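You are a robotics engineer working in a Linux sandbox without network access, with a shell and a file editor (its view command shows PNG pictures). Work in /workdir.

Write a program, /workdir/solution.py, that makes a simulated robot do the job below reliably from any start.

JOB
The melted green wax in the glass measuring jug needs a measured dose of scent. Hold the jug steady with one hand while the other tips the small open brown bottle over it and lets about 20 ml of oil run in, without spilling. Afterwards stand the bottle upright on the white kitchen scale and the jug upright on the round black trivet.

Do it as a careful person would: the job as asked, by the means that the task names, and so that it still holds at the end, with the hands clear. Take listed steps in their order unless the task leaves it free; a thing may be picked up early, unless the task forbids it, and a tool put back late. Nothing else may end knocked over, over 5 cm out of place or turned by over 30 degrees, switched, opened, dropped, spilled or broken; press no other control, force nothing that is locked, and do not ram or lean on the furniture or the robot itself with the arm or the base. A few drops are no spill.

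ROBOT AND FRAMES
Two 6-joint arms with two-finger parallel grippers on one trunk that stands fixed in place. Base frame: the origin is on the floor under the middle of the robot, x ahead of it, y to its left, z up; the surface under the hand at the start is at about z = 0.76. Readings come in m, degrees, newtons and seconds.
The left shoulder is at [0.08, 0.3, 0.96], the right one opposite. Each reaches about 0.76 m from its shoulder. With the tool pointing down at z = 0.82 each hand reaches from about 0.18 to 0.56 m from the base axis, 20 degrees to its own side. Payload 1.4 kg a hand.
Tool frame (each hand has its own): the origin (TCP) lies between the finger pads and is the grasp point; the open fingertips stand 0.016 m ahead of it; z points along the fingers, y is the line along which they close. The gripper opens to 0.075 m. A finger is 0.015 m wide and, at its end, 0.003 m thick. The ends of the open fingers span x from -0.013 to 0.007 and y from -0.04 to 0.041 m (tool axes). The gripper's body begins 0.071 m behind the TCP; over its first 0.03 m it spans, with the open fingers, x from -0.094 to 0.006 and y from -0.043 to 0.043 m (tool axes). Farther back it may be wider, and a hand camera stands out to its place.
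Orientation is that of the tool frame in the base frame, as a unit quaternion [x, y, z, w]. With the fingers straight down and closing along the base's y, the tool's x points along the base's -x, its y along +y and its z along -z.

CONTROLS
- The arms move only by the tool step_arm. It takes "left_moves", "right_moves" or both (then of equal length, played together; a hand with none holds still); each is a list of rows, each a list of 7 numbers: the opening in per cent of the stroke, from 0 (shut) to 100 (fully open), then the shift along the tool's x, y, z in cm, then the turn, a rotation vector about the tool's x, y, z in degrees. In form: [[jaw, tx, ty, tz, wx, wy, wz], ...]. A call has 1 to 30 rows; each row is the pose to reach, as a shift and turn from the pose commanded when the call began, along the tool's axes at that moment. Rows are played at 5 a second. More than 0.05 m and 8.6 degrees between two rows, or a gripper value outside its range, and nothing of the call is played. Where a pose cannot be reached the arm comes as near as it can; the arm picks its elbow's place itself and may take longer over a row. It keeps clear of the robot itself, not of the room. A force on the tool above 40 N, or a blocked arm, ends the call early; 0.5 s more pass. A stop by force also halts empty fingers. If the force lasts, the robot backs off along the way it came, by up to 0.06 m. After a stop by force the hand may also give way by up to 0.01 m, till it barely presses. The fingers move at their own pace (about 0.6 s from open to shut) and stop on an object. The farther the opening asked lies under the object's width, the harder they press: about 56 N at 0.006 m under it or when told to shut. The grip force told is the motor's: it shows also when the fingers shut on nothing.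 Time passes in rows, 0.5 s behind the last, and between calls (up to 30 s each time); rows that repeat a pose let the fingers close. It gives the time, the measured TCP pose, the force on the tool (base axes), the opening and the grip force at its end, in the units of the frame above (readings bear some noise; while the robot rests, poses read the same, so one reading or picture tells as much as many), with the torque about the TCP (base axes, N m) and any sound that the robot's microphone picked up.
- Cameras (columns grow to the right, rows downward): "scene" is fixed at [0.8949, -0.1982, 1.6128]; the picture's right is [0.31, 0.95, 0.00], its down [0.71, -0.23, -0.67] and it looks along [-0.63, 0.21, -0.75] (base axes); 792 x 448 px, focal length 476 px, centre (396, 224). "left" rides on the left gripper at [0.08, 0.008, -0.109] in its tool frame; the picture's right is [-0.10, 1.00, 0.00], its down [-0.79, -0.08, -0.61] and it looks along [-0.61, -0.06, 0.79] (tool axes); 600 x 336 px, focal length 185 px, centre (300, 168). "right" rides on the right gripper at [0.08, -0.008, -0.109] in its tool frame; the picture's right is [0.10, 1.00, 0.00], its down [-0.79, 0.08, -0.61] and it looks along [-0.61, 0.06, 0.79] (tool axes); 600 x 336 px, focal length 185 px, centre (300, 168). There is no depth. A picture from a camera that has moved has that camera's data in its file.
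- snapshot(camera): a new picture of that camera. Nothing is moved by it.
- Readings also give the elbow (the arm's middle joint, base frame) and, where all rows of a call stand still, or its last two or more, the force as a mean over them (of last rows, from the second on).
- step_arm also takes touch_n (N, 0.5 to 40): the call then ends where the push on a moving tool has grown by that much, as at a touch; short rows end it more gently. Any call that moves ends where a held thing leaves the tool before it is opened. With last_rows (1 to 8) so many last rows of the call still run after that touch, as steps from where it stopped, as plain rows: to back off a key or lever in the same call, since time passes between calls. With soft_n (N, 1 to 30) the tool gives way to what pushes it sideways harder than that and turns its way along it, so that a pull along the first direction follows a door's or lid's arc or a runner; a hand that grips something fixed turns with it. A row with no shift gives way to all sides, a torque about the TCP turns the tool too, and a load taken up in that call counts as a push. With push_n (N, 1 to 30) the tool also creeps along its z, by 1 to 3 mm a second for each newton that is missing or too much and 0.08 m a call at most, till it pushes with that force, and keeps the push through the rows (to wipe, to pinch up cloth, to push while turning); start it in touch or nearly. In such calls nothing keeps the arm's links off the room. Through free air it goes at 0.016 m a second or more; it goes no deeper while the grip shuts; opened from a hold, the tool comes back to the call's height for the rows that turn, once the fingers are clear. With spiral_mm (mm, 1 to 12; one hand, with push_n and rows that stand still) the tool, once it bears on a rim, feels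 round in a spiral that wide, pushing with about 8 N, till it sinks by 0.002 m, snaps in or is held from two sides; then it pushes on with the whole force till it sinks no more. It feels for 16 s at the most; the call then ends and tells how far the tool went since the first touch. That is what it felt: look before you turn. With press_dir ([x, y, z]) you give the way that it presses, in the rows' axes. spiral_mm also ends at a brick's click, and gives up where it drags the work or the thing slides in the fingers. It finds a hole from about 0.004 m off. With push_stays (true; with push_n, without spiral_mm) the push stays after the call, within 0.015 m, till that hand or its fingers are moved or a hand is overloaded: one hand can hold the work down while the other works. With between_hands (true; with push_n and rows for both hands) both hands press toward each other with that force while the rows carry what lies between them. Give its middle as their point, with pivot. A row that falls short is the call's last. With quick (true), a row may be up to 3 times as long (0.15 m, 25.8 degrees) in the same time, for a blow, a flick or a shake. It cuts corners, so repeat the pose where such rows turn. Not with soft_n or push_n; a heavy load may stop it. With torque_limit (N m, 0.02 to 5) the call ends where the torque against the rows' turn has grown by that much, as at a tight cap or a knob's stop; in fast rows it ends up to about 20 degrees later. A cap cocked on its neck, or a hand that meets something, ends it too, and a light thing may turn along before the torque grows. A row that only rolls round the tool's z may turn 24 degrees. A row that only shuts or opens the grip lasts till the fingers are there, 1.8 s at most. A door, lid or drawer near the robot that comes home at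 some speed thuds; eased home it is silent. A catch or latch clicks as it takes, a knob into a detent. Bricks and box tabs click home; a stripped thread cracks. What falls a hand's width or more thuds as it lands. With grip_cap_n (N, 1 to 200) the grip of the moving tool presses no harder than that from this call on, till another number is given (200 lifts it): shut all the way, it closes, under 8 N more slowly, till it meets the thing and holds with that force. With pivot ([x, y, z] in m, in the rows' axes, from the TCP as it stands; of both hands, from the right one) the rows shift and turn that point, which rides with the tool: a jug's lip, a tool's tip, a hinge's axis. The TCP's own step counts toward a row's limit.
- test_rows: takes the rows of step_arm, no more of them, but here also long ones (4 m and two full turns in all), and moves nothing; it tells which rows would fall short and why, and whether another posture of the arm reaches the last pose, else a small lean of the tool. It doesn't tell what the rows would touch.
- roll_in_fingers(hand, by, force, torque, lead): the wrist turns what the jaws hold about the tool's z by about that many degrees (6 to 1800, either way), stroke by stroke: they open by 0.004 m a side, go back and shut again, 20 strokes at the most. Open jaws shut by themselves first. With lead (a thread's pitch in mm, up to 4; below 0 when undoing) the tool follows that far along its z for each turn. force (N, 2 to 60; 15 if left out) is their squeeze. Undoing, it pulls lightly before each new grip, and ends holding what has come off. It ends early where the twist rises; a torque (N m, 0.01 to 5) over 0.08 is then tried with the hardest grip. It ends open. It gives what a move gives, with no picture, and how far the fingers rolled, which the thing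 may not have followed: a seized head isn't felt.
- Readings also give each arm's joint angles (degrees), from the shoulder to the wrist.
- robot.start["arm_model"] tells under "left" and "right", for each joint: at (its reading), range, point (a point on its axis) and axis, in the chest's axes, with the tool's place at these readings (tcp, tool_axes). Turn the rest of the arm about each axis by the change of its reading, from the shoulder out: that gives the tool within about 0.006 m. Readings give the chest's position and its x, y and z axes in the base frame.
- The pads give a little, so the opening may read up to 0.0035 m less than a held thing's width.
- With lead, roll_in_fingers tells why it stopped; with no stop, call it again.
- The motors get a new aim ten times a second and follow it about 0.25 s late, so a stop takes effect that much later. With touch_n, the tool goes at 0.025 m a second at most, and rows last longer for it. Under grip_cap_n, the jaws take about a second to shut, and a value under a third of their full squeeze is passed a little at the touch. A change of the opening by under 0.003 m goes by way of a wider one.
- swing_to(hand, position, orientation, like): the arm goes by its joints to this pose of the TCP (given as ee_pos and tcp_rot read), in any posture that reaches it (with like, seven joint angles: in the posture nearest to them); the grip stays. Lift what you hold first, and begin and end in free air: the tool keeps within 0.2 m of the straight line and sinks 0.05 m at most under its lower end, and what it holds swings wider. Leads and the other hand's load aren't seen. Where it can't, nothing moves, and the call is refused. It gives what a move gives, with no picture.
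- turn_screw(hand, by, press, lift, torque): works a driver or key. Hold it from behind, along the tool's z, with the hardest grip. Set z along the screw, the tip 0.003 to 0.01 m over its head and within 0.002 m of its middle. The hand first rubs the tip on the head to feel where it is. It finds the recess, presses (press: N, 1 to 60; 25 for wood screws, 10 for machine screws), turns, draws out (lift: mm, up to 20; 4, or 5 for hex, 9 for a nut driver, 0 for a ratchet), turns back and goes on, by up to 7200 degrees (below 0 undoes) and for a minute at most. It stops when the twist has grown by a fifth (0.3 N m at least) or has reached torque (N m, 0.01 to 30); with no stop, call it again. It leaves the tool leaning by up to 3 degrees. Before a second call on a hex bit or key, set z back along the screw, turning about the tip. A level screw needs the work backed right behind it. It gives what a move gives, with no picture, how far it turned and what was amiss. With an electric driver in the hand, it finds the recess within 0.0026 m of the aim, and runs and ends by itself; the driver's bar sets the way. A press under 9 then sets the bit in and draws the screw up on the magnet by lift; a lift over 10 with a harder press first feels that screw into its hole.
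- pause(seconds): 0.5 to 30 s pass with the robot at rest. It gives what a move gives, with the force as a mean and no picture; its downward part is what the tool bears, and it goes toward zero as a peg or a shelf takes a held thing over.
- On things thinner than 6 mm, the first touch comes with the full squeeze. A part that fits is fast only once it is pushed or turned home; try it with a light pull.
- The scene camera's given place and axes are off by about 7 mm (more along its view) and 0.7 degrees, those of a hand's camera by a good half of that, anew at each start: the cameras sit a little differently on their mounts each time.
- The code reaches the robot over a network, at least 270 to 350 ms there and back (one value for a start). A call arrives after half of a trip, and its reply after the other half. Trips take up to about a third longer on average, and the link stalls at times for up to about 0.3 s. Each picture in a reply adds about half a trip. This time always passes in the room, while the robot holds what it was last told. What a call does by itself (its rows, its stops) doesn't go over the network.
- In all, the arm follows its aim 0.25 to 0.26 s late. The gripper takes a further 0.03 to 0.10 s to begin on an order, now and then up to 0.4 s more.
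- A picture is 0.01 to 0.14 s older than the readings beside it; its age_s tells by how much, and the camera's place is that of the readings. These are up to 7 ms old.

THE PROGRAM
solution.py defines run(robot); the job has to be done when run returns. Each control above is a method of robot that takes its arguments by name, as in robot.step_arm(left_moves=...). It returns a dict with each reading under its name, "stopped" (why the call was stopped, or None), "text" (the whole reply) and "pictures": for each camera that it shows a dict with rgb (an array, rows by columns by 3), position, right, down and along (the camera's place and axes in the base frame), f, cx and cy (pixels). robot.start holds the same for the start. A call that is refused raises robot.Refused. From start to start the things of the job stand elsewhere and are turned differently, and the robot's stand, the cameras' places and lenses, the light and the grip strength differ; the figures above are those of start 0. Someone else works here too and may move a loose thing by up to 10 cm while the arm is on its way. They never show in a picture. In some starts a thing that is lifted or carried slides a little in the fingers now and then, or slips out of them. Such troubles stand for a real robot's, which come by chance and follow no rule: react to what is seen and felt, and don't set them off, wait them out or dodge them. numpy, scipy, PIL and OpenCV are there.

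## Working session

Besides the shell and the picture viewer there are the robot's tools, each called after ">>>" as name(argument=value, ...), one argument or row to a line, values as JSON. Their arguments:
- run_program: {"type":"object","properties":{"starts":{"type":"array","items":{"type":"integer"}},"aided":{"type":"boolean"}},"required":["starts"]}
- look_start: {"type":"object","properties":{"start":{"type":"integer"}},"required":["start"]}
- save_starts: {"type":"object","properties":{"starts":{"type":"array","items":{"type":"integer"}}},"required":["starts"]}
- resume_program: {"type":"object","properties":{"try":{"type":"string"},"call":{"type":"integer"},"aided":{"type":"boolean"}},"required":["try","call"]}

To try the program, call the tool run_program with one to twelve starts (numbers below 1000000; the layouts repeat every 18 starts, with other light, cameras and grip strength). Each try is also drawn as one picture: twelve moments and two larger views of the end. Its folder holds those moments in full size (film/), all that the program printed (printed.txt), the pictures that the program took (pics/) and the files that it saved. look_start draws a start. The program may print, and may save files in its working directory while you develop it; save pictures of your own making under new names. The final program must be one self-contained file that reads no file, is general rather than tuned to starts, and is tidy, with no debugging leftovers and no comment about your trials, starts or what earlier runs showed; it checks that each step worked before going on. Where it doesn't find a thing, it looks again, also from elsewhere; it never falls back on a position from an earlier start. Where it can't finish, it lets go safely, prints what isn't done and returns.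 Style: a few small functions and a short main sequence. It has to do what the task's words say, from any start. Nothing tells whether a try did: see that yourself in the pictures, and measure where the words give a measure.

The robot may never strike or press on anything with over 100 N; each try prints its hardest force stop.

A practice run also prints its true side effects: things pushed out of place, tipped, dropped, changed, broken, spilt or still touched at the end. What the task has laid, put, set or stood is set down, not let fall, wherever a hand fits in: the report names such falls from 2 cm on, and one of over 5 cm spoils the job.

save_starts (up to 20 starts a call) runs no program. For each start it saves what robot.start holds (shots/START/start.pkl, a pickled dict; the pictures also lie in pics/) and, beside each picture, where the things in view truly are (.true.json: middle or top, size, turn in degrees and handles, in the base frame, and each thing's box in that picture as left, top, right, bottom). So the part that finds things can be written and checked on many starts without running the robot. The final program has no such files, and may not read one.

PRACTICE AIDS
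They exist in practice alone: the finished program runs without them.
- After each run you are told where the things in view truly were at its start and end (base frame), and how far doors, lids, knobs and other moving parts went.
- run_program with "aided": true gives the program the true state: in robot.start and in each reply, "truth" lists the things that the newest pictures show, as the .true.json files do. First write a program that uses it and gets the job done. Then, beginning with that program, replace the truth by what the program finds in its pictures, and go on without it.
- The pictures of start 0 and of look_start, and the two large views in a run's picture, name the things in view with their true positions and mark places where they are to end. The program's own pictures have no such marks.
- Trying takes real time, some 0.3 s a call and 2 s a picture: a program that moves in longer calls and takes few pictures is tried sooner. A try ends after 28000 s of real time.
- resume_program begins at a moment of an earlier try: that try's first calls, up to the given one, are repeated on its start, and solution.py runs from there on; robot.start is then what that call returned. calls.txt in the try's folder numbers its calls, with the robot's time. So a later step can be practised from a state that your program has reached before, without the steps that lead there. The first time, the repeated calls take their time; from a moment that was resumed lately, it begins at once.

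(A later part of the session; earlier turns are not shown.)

```bash
cd /workdir; grep -v level runs/009_start14/printed.txt | grep -v ' p[78][1-9]' | cut -c1-190 | head -64
```

```text
  4.0 l survey      e [-5.  -0.  -3.2] [-1.2 -4.3 -1.5] w 74.9 F [ 7.  -1.1  2.1] | jug z0.0 off [-8.1 -0.3  0. ] tilt 0 | trivet z0.0 off [-16.9  -1.3   0. ] tilt 0 | scale z0.0 off [-25.2 
  9.0 l jug view    e [-4.6 -0.1 -5.7] [-1.3 -4.2 -1.2] w 74.9 F [-3.9 -0.3 -0.6] | jug z0.0 off [-7.2  3.2  0. ] tilt 0
 14.1 l jug view    e [-4.8  1.7 -4.5] [-0.6 -4.4 -0.9] w 74.9 F [ 1.7 -0.9  0.1] | jug z0.0 off [-6.9  0.1  0. ] tilt 0
 19.5 r survey      e [ 1.8 -1.3 -2.2] [-0.5  1.1  1.3] w 75.1 F [4.8 1.4 1.5] | bottle z0.0 off [ 1.7 -0.6  0.5] tilt 0 | trivet z0.0 off [ 5.7 -1.4  0. ] tilt 0 | scale z0.0 off [ 0.7 -1.4
 30.4 r bottle 0.13 e [ 4.1 -1.1 -6.6] [-2.5  0.2  2.1] w 75.1 F [-1.  -2.2  0.8] | bottle z0.0 off [4.  2.7 0.5] tilt 0
 33.3 r bottle 0.08 e [ 4.6 -0.9 -6.1] [-2.3  0.2  1.8] w 75.1 F [-2.7 -1.9  1.1] | bottle z0.0 off [4.6 3.7 0.5] tilt 0
 36.3 r bottle 0.04 e [ 5.3 -0.7 -5.9] [-2.4  0.1  1.9] w 75.1 F [-2.5 -1.   3. ] | bottle z0.0 off [4.  4.3 0.5] tilt 0
 39.0 r bottle 0.00 e [ 5.8 -0.5 -5.6] [-2.3  0.   1.9] w 75.1 F [-2.4 -2.   2.5] | bottle z0.0 off [4.7 6.  0.5] tilt 0
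 42.9 r hold        e [ 5.8 -0.5 -5.6] [-2.3  0.   1.9] w 41.2 F [-1.3 -0.6  1. ] | bottle z0.0 off [4.7 6.  0.5] tilt 0
 46.5 r lifted      e [ 5.6 -0.6 -5.6] [-2.3  0.1  1.9] w 41.2 F [ 0.2 -1.  -5.2] | bottle z42.8 off [4.  5.9 1.3] tilt 1
 53.6 l jug 0.07    e [-3.7 -0.  -2.3] [-0.8 -4.5 -0.9] w 74.9 F [-9.2  2.4 -2.4] | jug z0.0 off [-4.8  2.3  0. ] tilt 0
 62.0 l jug 0.00    e [-2.  -0.1 -1.7] [-0.4 -4.4 -0.8] w 74.9 F [-0.5 -0.4 -1.8] | jug z0.0 off [-2.4  4.9  0. ] tilt 0
 64.9 l hold        e [-2.  -0.1 -1.5] [-0.4 -4.4 -0.8] w 12.4 F [ 4.8 -0.8  0.4] | jug z0.0 off [-2.4  4.9  0. ] tilt 0
 64.9 l gripped     e [-2.  -0.1 -1.5] [-0.4 -4.4 -0.8] w 12.4 F [ 4.8 -0.8  0.4] | jug z0.0 off [-2.4  5.9 -1. ] tilt 1
 68.5 l lifted      e [-2.5 -0.2 -1.9] [-0.5 -4.4 -0.8] w 12.4 F [ 0.2  0.7 -6.4] | jug z20.8 off [-9.8  3.7 11.8] tilt 11
 81.2 l over        e [-1.4  4.2 -2.6] [ 0.5 -4.4 -0.8] w 12.4 F [-5.1  1.5  7.5] | jug z20.3 off [ 1.5 -6.8 10.3] tilt 13
 83.0 l down        e [-1.3  4.2 -2.7] [ 0.5 -4.4 -0.8] w 12.4 F [-0.6  3.2  6.1] | jug z17.0 off [ 1. -5.  8.] tilt 11
 84.8 l down        e [-1.2  4.3 -2.7] [ 0.5 -4.4 -0.8] w 12.4 F [-0.7  3.2  6.2] | jug z11.8 off [ 0.3 -4.1  4.8] tilt 8
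 86.7 l down        e [-1.1  4.3 -2.7] [ 0.5 -4.4 -0.8] w 12.4 F [-1.3  3.6  5.5] | jug z9.4 off [ 0.2 -3.3  3.4] tilt 7
 88.5 l down        e [-0.9  4.3 -2.7] [ 0.5 -4.4 -0.8] w 12.4 F [0.  2.5 4.3] | jug z0.6 off [ 0.1 -1.6 -1.4] tilt 2
 90.3 l down        e [-0.9  4.3 -2.7] [ 0.5 -4.4 -0.8] w 12.4 F [-0.9  3.6  5.3] | jug z-0.5 off [-0.  -1.8 -1.5] tilt 1
 92.1 l down        e [-0.9  4.3 -2.7] [ 0.5 -4.4 -0.8] w 12.4 F [-0.8  1.8  7.7] | jug z-3.1 off [-0.1 -0.9 -3.1] tilt 0
 93.9 l down        e [-0.9  4.3 -2.6] [ 0.5 -4.4 -0.8] w 12.4 F [1.7 2.  9.2] | jug z-3.0 off [-0. -1. -3.] tilt 0
 95.6 l down        e [-0.9  4.3 -2.7] [ 0.5 -4.4 -0.8] w 12.4 F [ 0.8  2.3 11.9] | jug z-3.4 off [ 0.1 -0.6 -3.4] tilt 0
 97.4 l down        e [-0.8  4.3 -2.7] [ 0.5 -4.4 -0.8] w 12.4 F [ 0.   4.  13.4] | jug z-3.9 off [ 0.   0.2 -3.9] tilt 1
 99.2 l down        e [-0.8  4.3 -2.6] [ 0.5 -4.4 -0.8] w 12.5 F [-2.2  4.  13.4] | jug z-6.2 off [ 1.1  0.8 -7.2] tilt 2
101.0 l down        e [-0.8  4.3 -2.7] [ 0.5 -4.4 -0.8] w 12.5 F [-1.6  4.  16.2] | jug z-8.2 off [ 0.9  1.7 -9.2] tilt 4
103.5 l open        e [-0.3  4.1 -3. ] [ 0.4 -4.4 -0.8] w 74.6 F [ 1.8 -0.2  0.5]
118.2 l jug 0.07    e [-7.1  6.7 -8.9] [ 2.5 -4.  -0.6] w 74.6 F [-1.6 -2.8  0.7] | jug z0.0 off [0.8 4.8 0. ] tilt 0
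121.4 l jug 0.00    e [-5.9  6.6 -8.8] [ 2.9 -3.6 -0.5] w 74.6 F [-0.4 -1.3  2.2] | jug z0.0 off [0.6 7.1 0. ] tilt 0
124.4 l hold        e [-5.9  6.7 -8.8] [ 2.9 -3.6 -0.5] w 12.0 F [-1.9 -2.9  1.2] | jug z0.0 off [0.6 7.1 0. ] tilt 0
124.4 l gripped     e [-5.9  6.7 -8.8] [ 2.9 -3.6 -0.5] w 12.0 F [-1.9 -2.9  1.2] | jug z0.0 off [0.9 6.9 0. ] tilt 0
128.7 l lifted      e [-6.3  6.4 -8.8] [ 3.  -3.6 -0.5] w 12.1 F [ 0.   0.5 -5.2] | jug z36.5 off [ 3.7  1.5 10.5] tilt 12
135.9 l there       e [-7.4 -1.4 -4.5] [ 0.3 -4.  -0.5] w 12.1 F [-2.8  0.3 -2.7] | jug z46.8 off [-3.  -3.3 13.8] tilt 12
145.1 r p0          e [ 6.2  1.1 -1.4] [ 0.3 -1.2  1.6] w 41.2 F [6.4 0.5 1.1] | bottle z174.0 off [2.4 5.7 0.5] tilt 1
148.2 r p15         e [ 6.   0.6 -2.3] [-0.2 -0.9  2. ] w 41.2 F [ 5.9  1.1 -0.3] | bottle z155.3 off [11.7 -3.5  2.8] tilt 12
151.4 r p30         e [ 6.   0.3 -3. ] [-0.8 -0.5  2.3] w 41.2 F [5.5 1.9 0.2] | bottle z165.6 off [ 22.7 -14.9  10.1] tilt 29
154.3 r p45         e [ 6.4  0.2 -3.3] [-1.4 -0.1  2.4] w 41.2 F [4.  1.1 0.1] | bottle z160.5 off [ 32.1 -22.9  19. ] tilt 43
157.4 r p60         e [ 7.1  0.2 -3.5] [-2.   0.2  2.3] w 41.2 F [ 5.   4.4 -1.2] | bottle z161.8 off [ 38.3 -29.5  32.3] tilt 59
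160.1 r p70         e [ 7.5  0.4 -3.6] [-2.3  0.5  2.2] w 41.2 F [-0.4 -1.2 -1.6] | bottle z172.8 off [ 40.9 -32.3  41.3] tilt 69
181.0 r p80         e [ 8.   0.8 -3.6] [-2.6  0.7  2. ] w 41.2 F [-0.6 -0.7  0.2] | bottle z179.3 off [ 42.1 -34.3  50.8] tilt 79
222.4 r over        e [ 4.6  0.7 -5.6] [-2.1  0.7  1.8] w 41.2 F [ 0.1 -1.2  2.3] | bottle z37.4 off [ 5.7  2.3 -0.1] tilt 1
224.2 r down        e [ 4.6  0.7 -5.6] [-2.1  0.7  1.9] w 41.2 F [-0.2 -0.8  0.5] | bottle z32.3 off [ 5.7  2.1 -0.2] tilt 1
226.0 r down        e [ 4.6  0.7 -5.6] [-2.1  0.7  1.9] w 41.2 F [-0.7  0.1  0.4] | bottle z28.7 off [ 5.7  2.1 -0.8] tilt 1
227.8 r down        e [ 4.6  0.7 -5.6] [-2.1  0.7  1.9] w 41.2 F [0.3 0.2 1.8] | bottle z24.3 off [ 6.3  2.  -0.2] tilt 1
229.6 r down        e [ 4.6  0.7 -5.6] [-2.1  0.7  1.9] w 41.2 F [ 1.1 -0.5  1.5] | bottle z20.3 off [ 6.1  2.5 -0.2] tilt 1
231.3 r down        e [ 4.6  0.7 -5.6] [-2.1  0.7  1.8] w 41.2 F [1.  0.2 0.7] | bottle z17.8 off [ 5.6  2.7 -0.7] tilt 1
233.1 r down        e [ 4.7  0.6 -5.6] [-2.1  0.7  1.8] w 41.2 F [-0.6 -0.6  2.1] | bottle z17.5 off [ 6.7  3.2 -1. ] tilt 1
234.9 r down        e [ 4.8  0.6 -5.7] [-2.1  0.7  1.8] w 41.2 F [-0.9 -1.3  3.8] | bottle z17.6 off [ 7.3  3.8 -0.9] tilt 2
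236.7 r down        e [ 4.8  0.6 -5.7] [-2.2  0.7  1.8] w 41.2 F [-1.4 -0.3  3.8] | bottle z17.6 off [ 8.3  3.5 -0.9] tilt 3
238.7 r down        e [ 4.9  0.6 -5.7] [-2.2  0.7  1.7] w 40.9 F [-1.8 -0.2  5.3] | bottle z17.0 off [ 8.5  3.7 -1.5] tilt 1
240.6 r down        e [ 5.   0.6 -5.8] [-2.2  0.7  1.7] w 40.9 F [-0.6  0.3  4.6] | bottle z17.1 off [ 9.1  3.6 -1.4] tilt 1
242.3 r down        e [ 5.1  0.6 -5.8] [-2.2  0.7  1.7] w 40.9 F [-0.8 -0.5  6.1] | bottle z16.5 off [ 9.6  3.  -2. ] tilt 1
244.7 r open        e [ 4.9  0.6 -5.7] [-2.2  0.7  1.7] w 74.7 F [-0.9 -0.1  1.9]
251.2 r scale       e [ 2.3  0.7 -2.4] [-0.3  1.1  2.6] w 74.7 F [-7.7 -2.4 -4.7]
258.3 l over        e [-7.6 -1.6 -3.6] [ 0.2 -4.  -0.5] w 12.1 F [0.  0.9 2.9] | jug z44.1 off [-2.2 -5.8 16.1] tilt 12
260.2 l down        e [-7.6 -1.6 -3.6] [ 0.2 -4.  -0.5] w 12.1 F [0.5 0.  2.6] | jug z44.0 off [-1.9 -5.9 16. ] tilt 12
261.9 l down        e [-7.6 -1.6 -3.6] [ 0.2 -4.  -0.5] w 12.1 F [ 2.  -0.1  4.4] | jug z43.8 off [-1.8 -6.3 15.8] tilt 12
263.9 l down        e [-7.6 -1.6 -3.6] [ 0.3 -4.  -0.5] w 12.1 F [-0.1  1.1  3.8] | jug z43.2 off [-1.5 -5.5 16.2] tilt 11
265.7 l down        e [-7.5 -1.6 -3.5] [ 0.3 -4.  -0.5] w 12.1 F [-0.4  0.8  3.7] | jug z38.1 off [ 0.  -4.2 13.1] tilt 8
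267.5 l down        e [-7.2 -1.6 -3.5] [ 0.3 -4.  -0.5] w 12.0 F [0.1 0.5 2.8] | jug z28.3 off [ 0.4 -1.4  7.3] tilt 3
269.3 l down        e [-7.  -1.6 -3.7] [ 0.3 -4.  -0.5] w 12.0 F [0.7 0.4 2.5] | jug z20.2 off [0.9 0.9 2.2] tilt 0
271.1 l down        e [-7.  -1.6 -3.6] [ 0.3 -4.  -0.5] w 12.0 F [0.1 0.6 4.5] | jug z20.4 off [0.9 0.7 2.4] tilt 0
272.9 l down        e [-7.  -1.7 -3.6] [ 0.3 -4.  -0.5] w 12.0 F [1.4 1.  5. ] | jug z20.3 off [0.1 0.2 2.3] tilt 0
```

View /workdir/runs/009_start14/film.png

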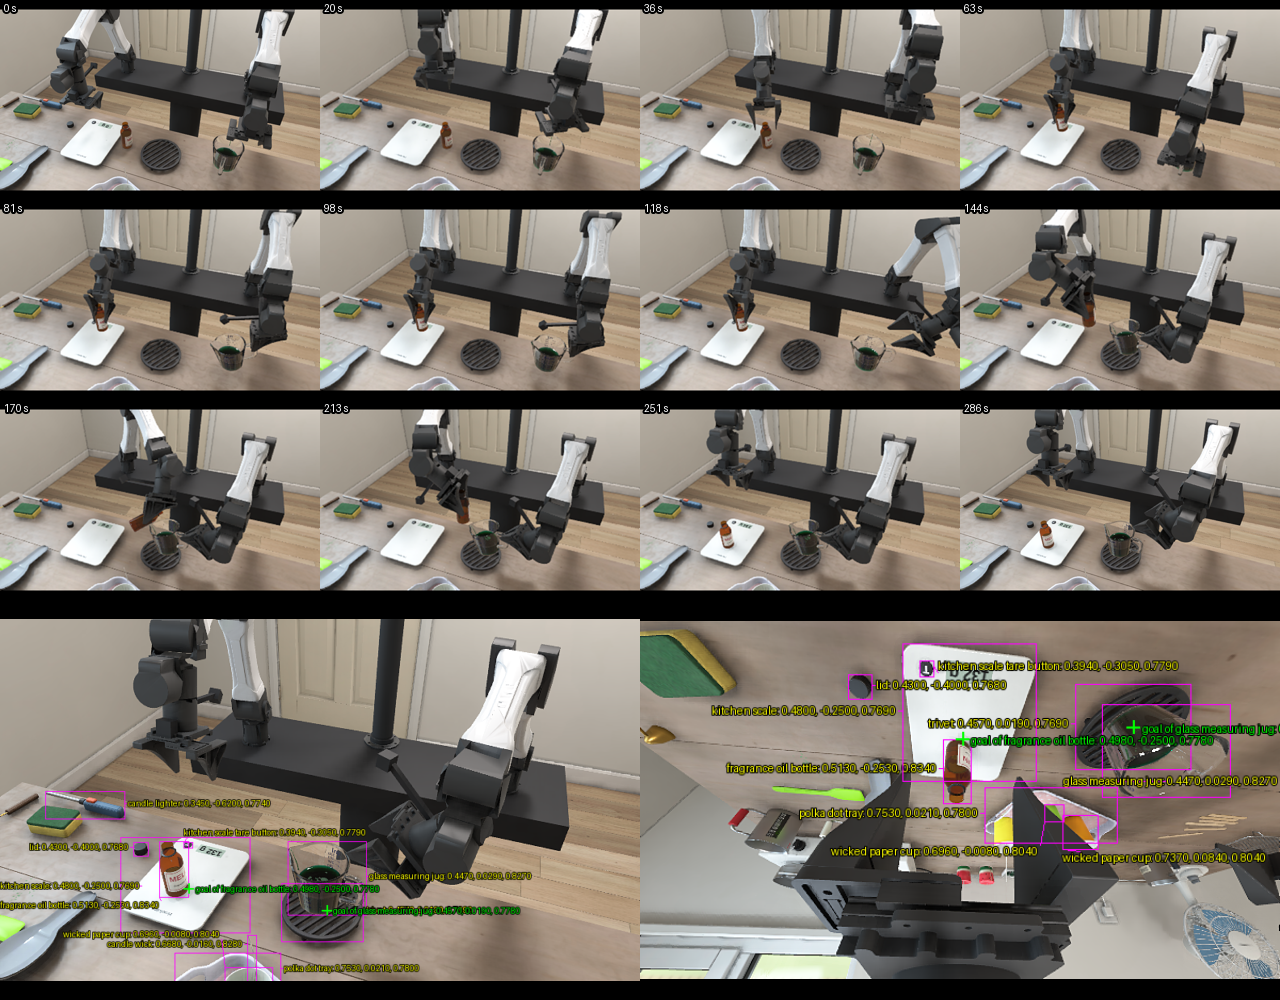

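```bash
cd /workdir; cat src/a_head.py src/b_vis.py
```

```text
"""Dose the melted wax with about 20 ml of scent, then put the bottle on the scale and the jug on the trivet.

The right hand holds the bottle, the left hand holds the jug by its handle. Things are found by fitting
their outlines to the hand cameras' pictures, and the dose is read from the rise of the wax in the jug.
Lengths are in metres, angles in degrees; a place is (x, y, z, yaw) in the base frame.
"""
from collections import namedtuple
from itertools import product

import cv2
import numpy as np
from scipy.ndimage import map_coordinates, maximum_filter
from scipy.optimize import least_squares
from scipy.spatial.transform import Rotation, Slerp

TABLE = 0.76
UP = np.array([0.0, 0.0, 1.0])


class Trouble(Exception):
    """A step could not be done."""


class Slipped(Trouble):
    """The thing in this arm's hand has left the fingers."""

    def __init__(self, arm):
        super().__init__(f"the {arm.held.name} slipped out of the fingers")
        self.arm = arm


# ---------------------------------------------------------------- geometry

def turn(axis, degrees):
    return Rotation.from_rotvec(np.radians(degrees) * np.asarray(axis, float)).as_matrix()


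def toward(azimuth):
    return turn(UP, azimuth)[:, 0]


def azimuth_of(vector):
    return np.degrees(np.arctan2(vector[..., 1], vector[..., 0]))


def wrapped(degrees):
    return (degrees + 180) % 360 - 180


def attitude(heading, pitch):
    """Tool axes with the fingers raised by pitch from straight down, toward the heading."""
    return turn(UP, heading) @ turn([0, 1, 0], 180 - pitch)


def placed(points, place):
    """Points of a thing's own frame in the base frame, for one place or for an array of places."""
    place = np.asarray(place, float)[..., None, :]
    cos, sin = np.cos(np.radians(place[..., 3])), np.sin(np.radians(place[..., 3]))
    x, y, z = points.T
    return np.stack([cos * x - sin * y, sin * x + cos * y, z + 0 * cos], -1) + place[..., :3]


def rings(*profile):
    """Points of a turned body, from (radius, height) pairs."""
    angles = np.linspace(0, 2 * np.pi, 60, endpoint=False)
    return np.vstack([np.c_[r * np.cos(angles), r * np.sin(angles), z + 0 * angles] for r, z in profile])


def ramp(values, low, high):
    return np.clip((values - low) / (high - low), 0, 1)


# ---------------------------------------------------------------- the things' shapes and looks

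# parts: convex point sets; likeness: how much a pixel's colour, set against the table's, is the thing's;
# least: the score that counts as a sighting; contrast: the mix of red, green and blue that is higher
# inside its outline than outside; round: alike from all sides.
Thing = namedtuple('Thing', 'name parts likeness least contrast round')

WAX_HEIGHT, WAX_RADIUS = 0.044, 0.040
RIM_HEIGHT, RIM_RADIUS = 0.098, 0.051
BOTTLE_HEIGHT, STAND_HEIGHT = 0.113, 0.018

JUG = Thing('jug', [rings((WAX_RADIUS, WAX_HEIGHT))],
            lambda light, warm, green: ramp(light, -0.4, -0.9) * (0.3 + 0.7 * ramp(green, 0.22, 0.42)),
            0.2, (-1, 0, 0), True)
BOTTLE = Thing('bottle', [rings((0.018, 0), (0.021, 0.004), (0.021, 0.075), (0.019, 0.082), (0.012, 0.096)),
                          rings((0.0105, 0.096), (0.0105, BOTTLE_HEIGHT))],
               lambda light, warm, green: ramp(warm, 0.1, 0.5) * ramp(green, -0.05, -0.25),
               0.2, (0, 0, -1), True)
TRIVET = Thing('trivet', [rings((0.073, STAND_HEIGHT), (0.075, 0.015), (0.075, 0.012), (0.073, 0.0095))],
               lambda light, warm, green: ramp(light + 0.8 * warm, -0.25, -0.65),
               0.4, (-1, 0, 0), True)
SCALE = Thing('scale', [np.vstack([rings((0.018, STAND_HEIGHT), (0.018, 0.009))[::3] + [x, y, 0]
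                                   for x, y in product(np.linspace(-0.092, 0.092, 7), (-0.067, 0, 0.067))])],
              lambda light, warm, green: ramp(light, -0.05, 0.25) * ramp(warm, -0.05, -0.2),
              0.35, (0, 0, 0.7), False)
FINGERTIP = np.array([[-0.027, 0.0381, -0.0145], [-0.0063, 0.0381, 0.0161], [0.0065, 0.0381, 0.016],
                      [0.0073, 0.0401, 0.016], [0.0086, 0.0442, -0.0132]])
FINGER = np.vstack([FINGERTIP, [[-0.051, 0.0381, -0.05], [0.012, 0.058, -0.05], [0.012, 0.06, -0.062]]])
FINGERTIPS = Thing('fingertips', [FINGERTIP, FINGERTIP * [1, -1, 1]],
                   lambda light, warm, green: ramp(light, 0, -0.7), 0.3, (-1, 0, 0), False)


# ---------------------------------------------------------------- seeing

class View:
    """A picture with its camera."""

    def __init__(self, picture):
        self.rgb = picture['rgb'].astype(np.float32)
        self.at = np.array(picture['position'], float)
        self.axes = np.array([picture['right'], picture['down'], picture['along']], float)
        self.f, self.centre = picture['f'], np.array([picture['cx'], picture['cy']]) - 0.5
        self.clear = np.ones(self.rgb.shape[:2], np.float32)
        table = grid([0.42, 0, TABLE, 0], x=(0.12, 0.01), y=(0.5, 0.01))[:, :3]
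        pixels = self.project(table)[self.sample(self.clear, self.project(table)) > 0]
        colours = cv2.remap(self.rgb, *np.float32(pixels.T), cv2.INTER_NEAREST)[:, 0] if len(pixels) else self.rgb[0]
        self.table_colour = np.median(colours, 0)

    def shift(self, error, about):
        """Move the camera by error: a shift, and a rotation vector about the given point."""
        rotation = Rotation.from_rotvec(error[3:]).as_matrix()
        self.at, self.axes = about + error[:3] + rotation @ (self.at - about), self.axes @ rotation.T

    def project(self, points):
        local = (points - self.at) @ self.axes.T
        return local[..., :2] / np.maximum(local[..., 2:], 1e-3) * self.f + self.centre

    @staticmethod
    def sample(image, pixels):
        return map_coordinates(image, [pixels[..., 1], pixels[..., 0]], order=1)

    def hide(self, points):
        """Mark what lies behind a convex body as unseen."""
        hull = cv2.convexHull(np.int32(np.clip(self.project(points), -5000, 5000)))
        cv2.fillConvexPoly(self.clear, hull, 0)
        cv2.polylines(self.clear, [hull], True, 0, 5)

    def likeness(self, thing):
        red, green, blue = np.moveaxis(np.log((cv2.GaussianBlur(self.rgb, (0, 0), 0.8) + 8) / (self.table_colour + 8)), 2, 0)
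        return thing.likeness((red + green + blue) / 3, red - blue, green - red).astype(np.float32)

    def outline(self, thing, place, spacing=2.0):
        """Points on the thing's silhouette (in its own frame) and their outward normals in the picture."""
        loops = []
        for part in thing.parts:
            part = part[(placed(part, place) - self.at) @ self.axes[2] > 0.02]
            if len(part) > 3:
                pixels = np.float32(self.project(placed(part, place)))
                corners = cv2.convexHull(pixels, clockwise=False, returnPoints=False)[:, 0]
                loops.append((part[np.r_[corners, corners[0]]], pixels[corners]))
        points, normals = [np.zeros((0, 3))], [np.zeros((0, 2))]
        for loop, hull in loops:
            run = np.r_[0, np.cumsum(np.linalg.norm(np.roll(hull, -1, 0) - hull, axis=1))]
            marks = np.linspace(0, run[-1], int(np.clip(run[-1] / spacing, 24, 240)), endpoint=False)
            on = np.stack([np.interp(marks, run, coordinate) for coordinate in loop.T], 1)
            pixels = self.project(placed(on, place))
            along = np.roll(pixels, -1, 0) - np.roll(pixels, 1, 0)
            outer = [all(cv2.pointPolygonTest(other, tuple(pixel), True) < -1 for _, other in loops if other is not hull)
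                     for pixel in pixels]
            points.append(on[outer])
            normals.append((along[:, ::-1] * [1, -1] / (np.linalg.norm(along, axis=1, keepdims=True) + 1e-9))[outer])
        return np.vstack(points), np.vstack(normals)

    def edges(self, thing, place, reach):
        """Outline points, the pixels of the strongest edge within reach of each, normals and weights."""
        points, normals = self.outline(thing, place)
        pixels = self.project(placed(points, place))
        width = int(max(2, reach))
        offsets = np.arange(-2 * reach - width, 2 * reach + width + 1) / 2
        lines = pixels[:, None] + offsets[:, None] * normals[:, None]
        signal = self.rgb @ np.float32(thing.contrast) / self.table_colour.mean()
        profiles = np.mean([self.sample(signal, lines + k * normals[:, None, ::-1] * [1, -1]) for k in (-1, 0, 1)], 0)
        kernel = np.r_[np.ones(width), 0, -np.ones(width)] / width
        steps = np.lib.stride_tricks.sliding_window_view(profiles, len(kernel), axis=1) @ kernel
        offsets = offsets[width:-width]
        best = 1 + np.argmax((steps * np.exp(-0.3 * (offsets / reach) ** 2))[:, 1:-1], 1)
        before, peak, after = (steps[np.arange(len(best)), best + k] for k in (-1, 0, 1))
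        offset = offsets[best] + np.clip(0.25 * (before - after) / np.minimum(before - 2 * peak + after, -1e-6), -0.5, 0.5)
        seen = self.sample(self.clear, lines).min(1, initial=1) > 0.99
        if thing is JUG:
            rays = self.at - placed(points, place)
            through = placed(points, place) + rays * (RIM_HEIGHT - WAX_HEIGHT) / rays[:, 2:]
            seen &= np.linalg.norm((through - place[:3])[:, :2], axis=1) < RIM_RADIUS - 0.006
        return points[seen], (pixels + offset[:, None] * normals)[seen], normals[seen], ramp(peak, 0.02, 0.15)[seen]

    def scores(self, thing, places):
        """For each place, how much more the inside of the outline looks like the thing than the outside."""
        middle = np.mean(places, 0)
        points, normals = self.outline(thing, middle, 6.0)
        if len(points) == 0:
            return np.zeros(len(places))
        size = np.ptp(np.vstack(thing.parts)[:, 0])
        across = (normals @ self.axes[:2]) @ turn(UP, middle[3]) * np.clip(0.08 * size, 0.002, 0.01)
        places = np.array(places)
        if thing.round:
            places[:, 3] = middle[3] + azimuth_of(places[:, :3] - self.at) - azimuth_of(middle[:3] - self.at)
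        inside, outside = (self.project(placed(points + side * across, places)) for side in (-1, 1))
        likeness, seen = self.likeness(thing), self.sample(self.clear, inside) * self.sample(self.clear, outside)
        gain = (self.sample(likeness, inside) - self.sample(likeness, outside)) * seen
        return gain.sum(1) / np.maximum(seen.sum(1), 0.6 * len(points))


def grid(place, **spans):
    """Places round the given one; each of x, y, z and yaw may have a (half width, step)."""
    axes = [np.arange(-round(half / step), round(half / step) + 1) * step
            for half, step in (spans.get(name, (0, 1)) for name in ('x', 'y', 'z', 'yaw'))]
    return np.stack(np.meshgrid(*axes, indexing='ij'), -1).reshape(-1, 4) + place


def fit(view, guesses, spread, reaches, camera_cov=1e-10 * np.eye(6), about=np.zeros(3)):
    """Fit things' places and the camera's error to the edges in a view, and move the view's camera by that.

    Returns the places, the share of each outline that met an edge, the error and its covariance.
    """
    things, start = [thing for thing, _ in guesses], np.array([place for _, place in guesses], float)
    whiten, camera = np.linalg.inv(np.linalg.cholesky(camera_cov)), (view.at, view.axes)
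    unknown = np.zeros(6 + start.size)

    def apply(unknown):
        view.at, view.axes = camera
        view.shift(unknown[:6], about)
        return start + unknown[6:].reshape(start.shape) * spread

    def misses(unknown):
        return [((view.project(placed(points, place)) - pixels) * normals).sum(1)
                for (points, pixels, normals, _), place in zip(found, apply(unknown))]

    def residuals(unknown):
        miss = np.concatenate(misses(unknown)) / (0.25 * reach)
        weights = np.concatenate([edges[3] for edges in found])
        return np.r_[0.6 * weights * np.sign(miss) * np.sqrt(np.log1p(miss ** 2)), whiten @ unknown[:6], unknown[6:]]

    for reach in reaches:
        found = [view.edges(thing, place, reach) for thing, place in zip(things, apply(unknown))]
        solution = least_squares(residuals, unknown, x_scale='jac', max_nfev=12)
        unknown = solution.x
    shares = [np.sum((np.abs(miss) < 1) & (weights > 0.5)) / max(len(miss), 40)
              for miss, (*_, weights) in zip(misses(unknown), found)]
    return apply(unknown), shares, unknown[:6], np.linalg.inv(solution.jac.T @ solution.jac)[:6, :6]
```

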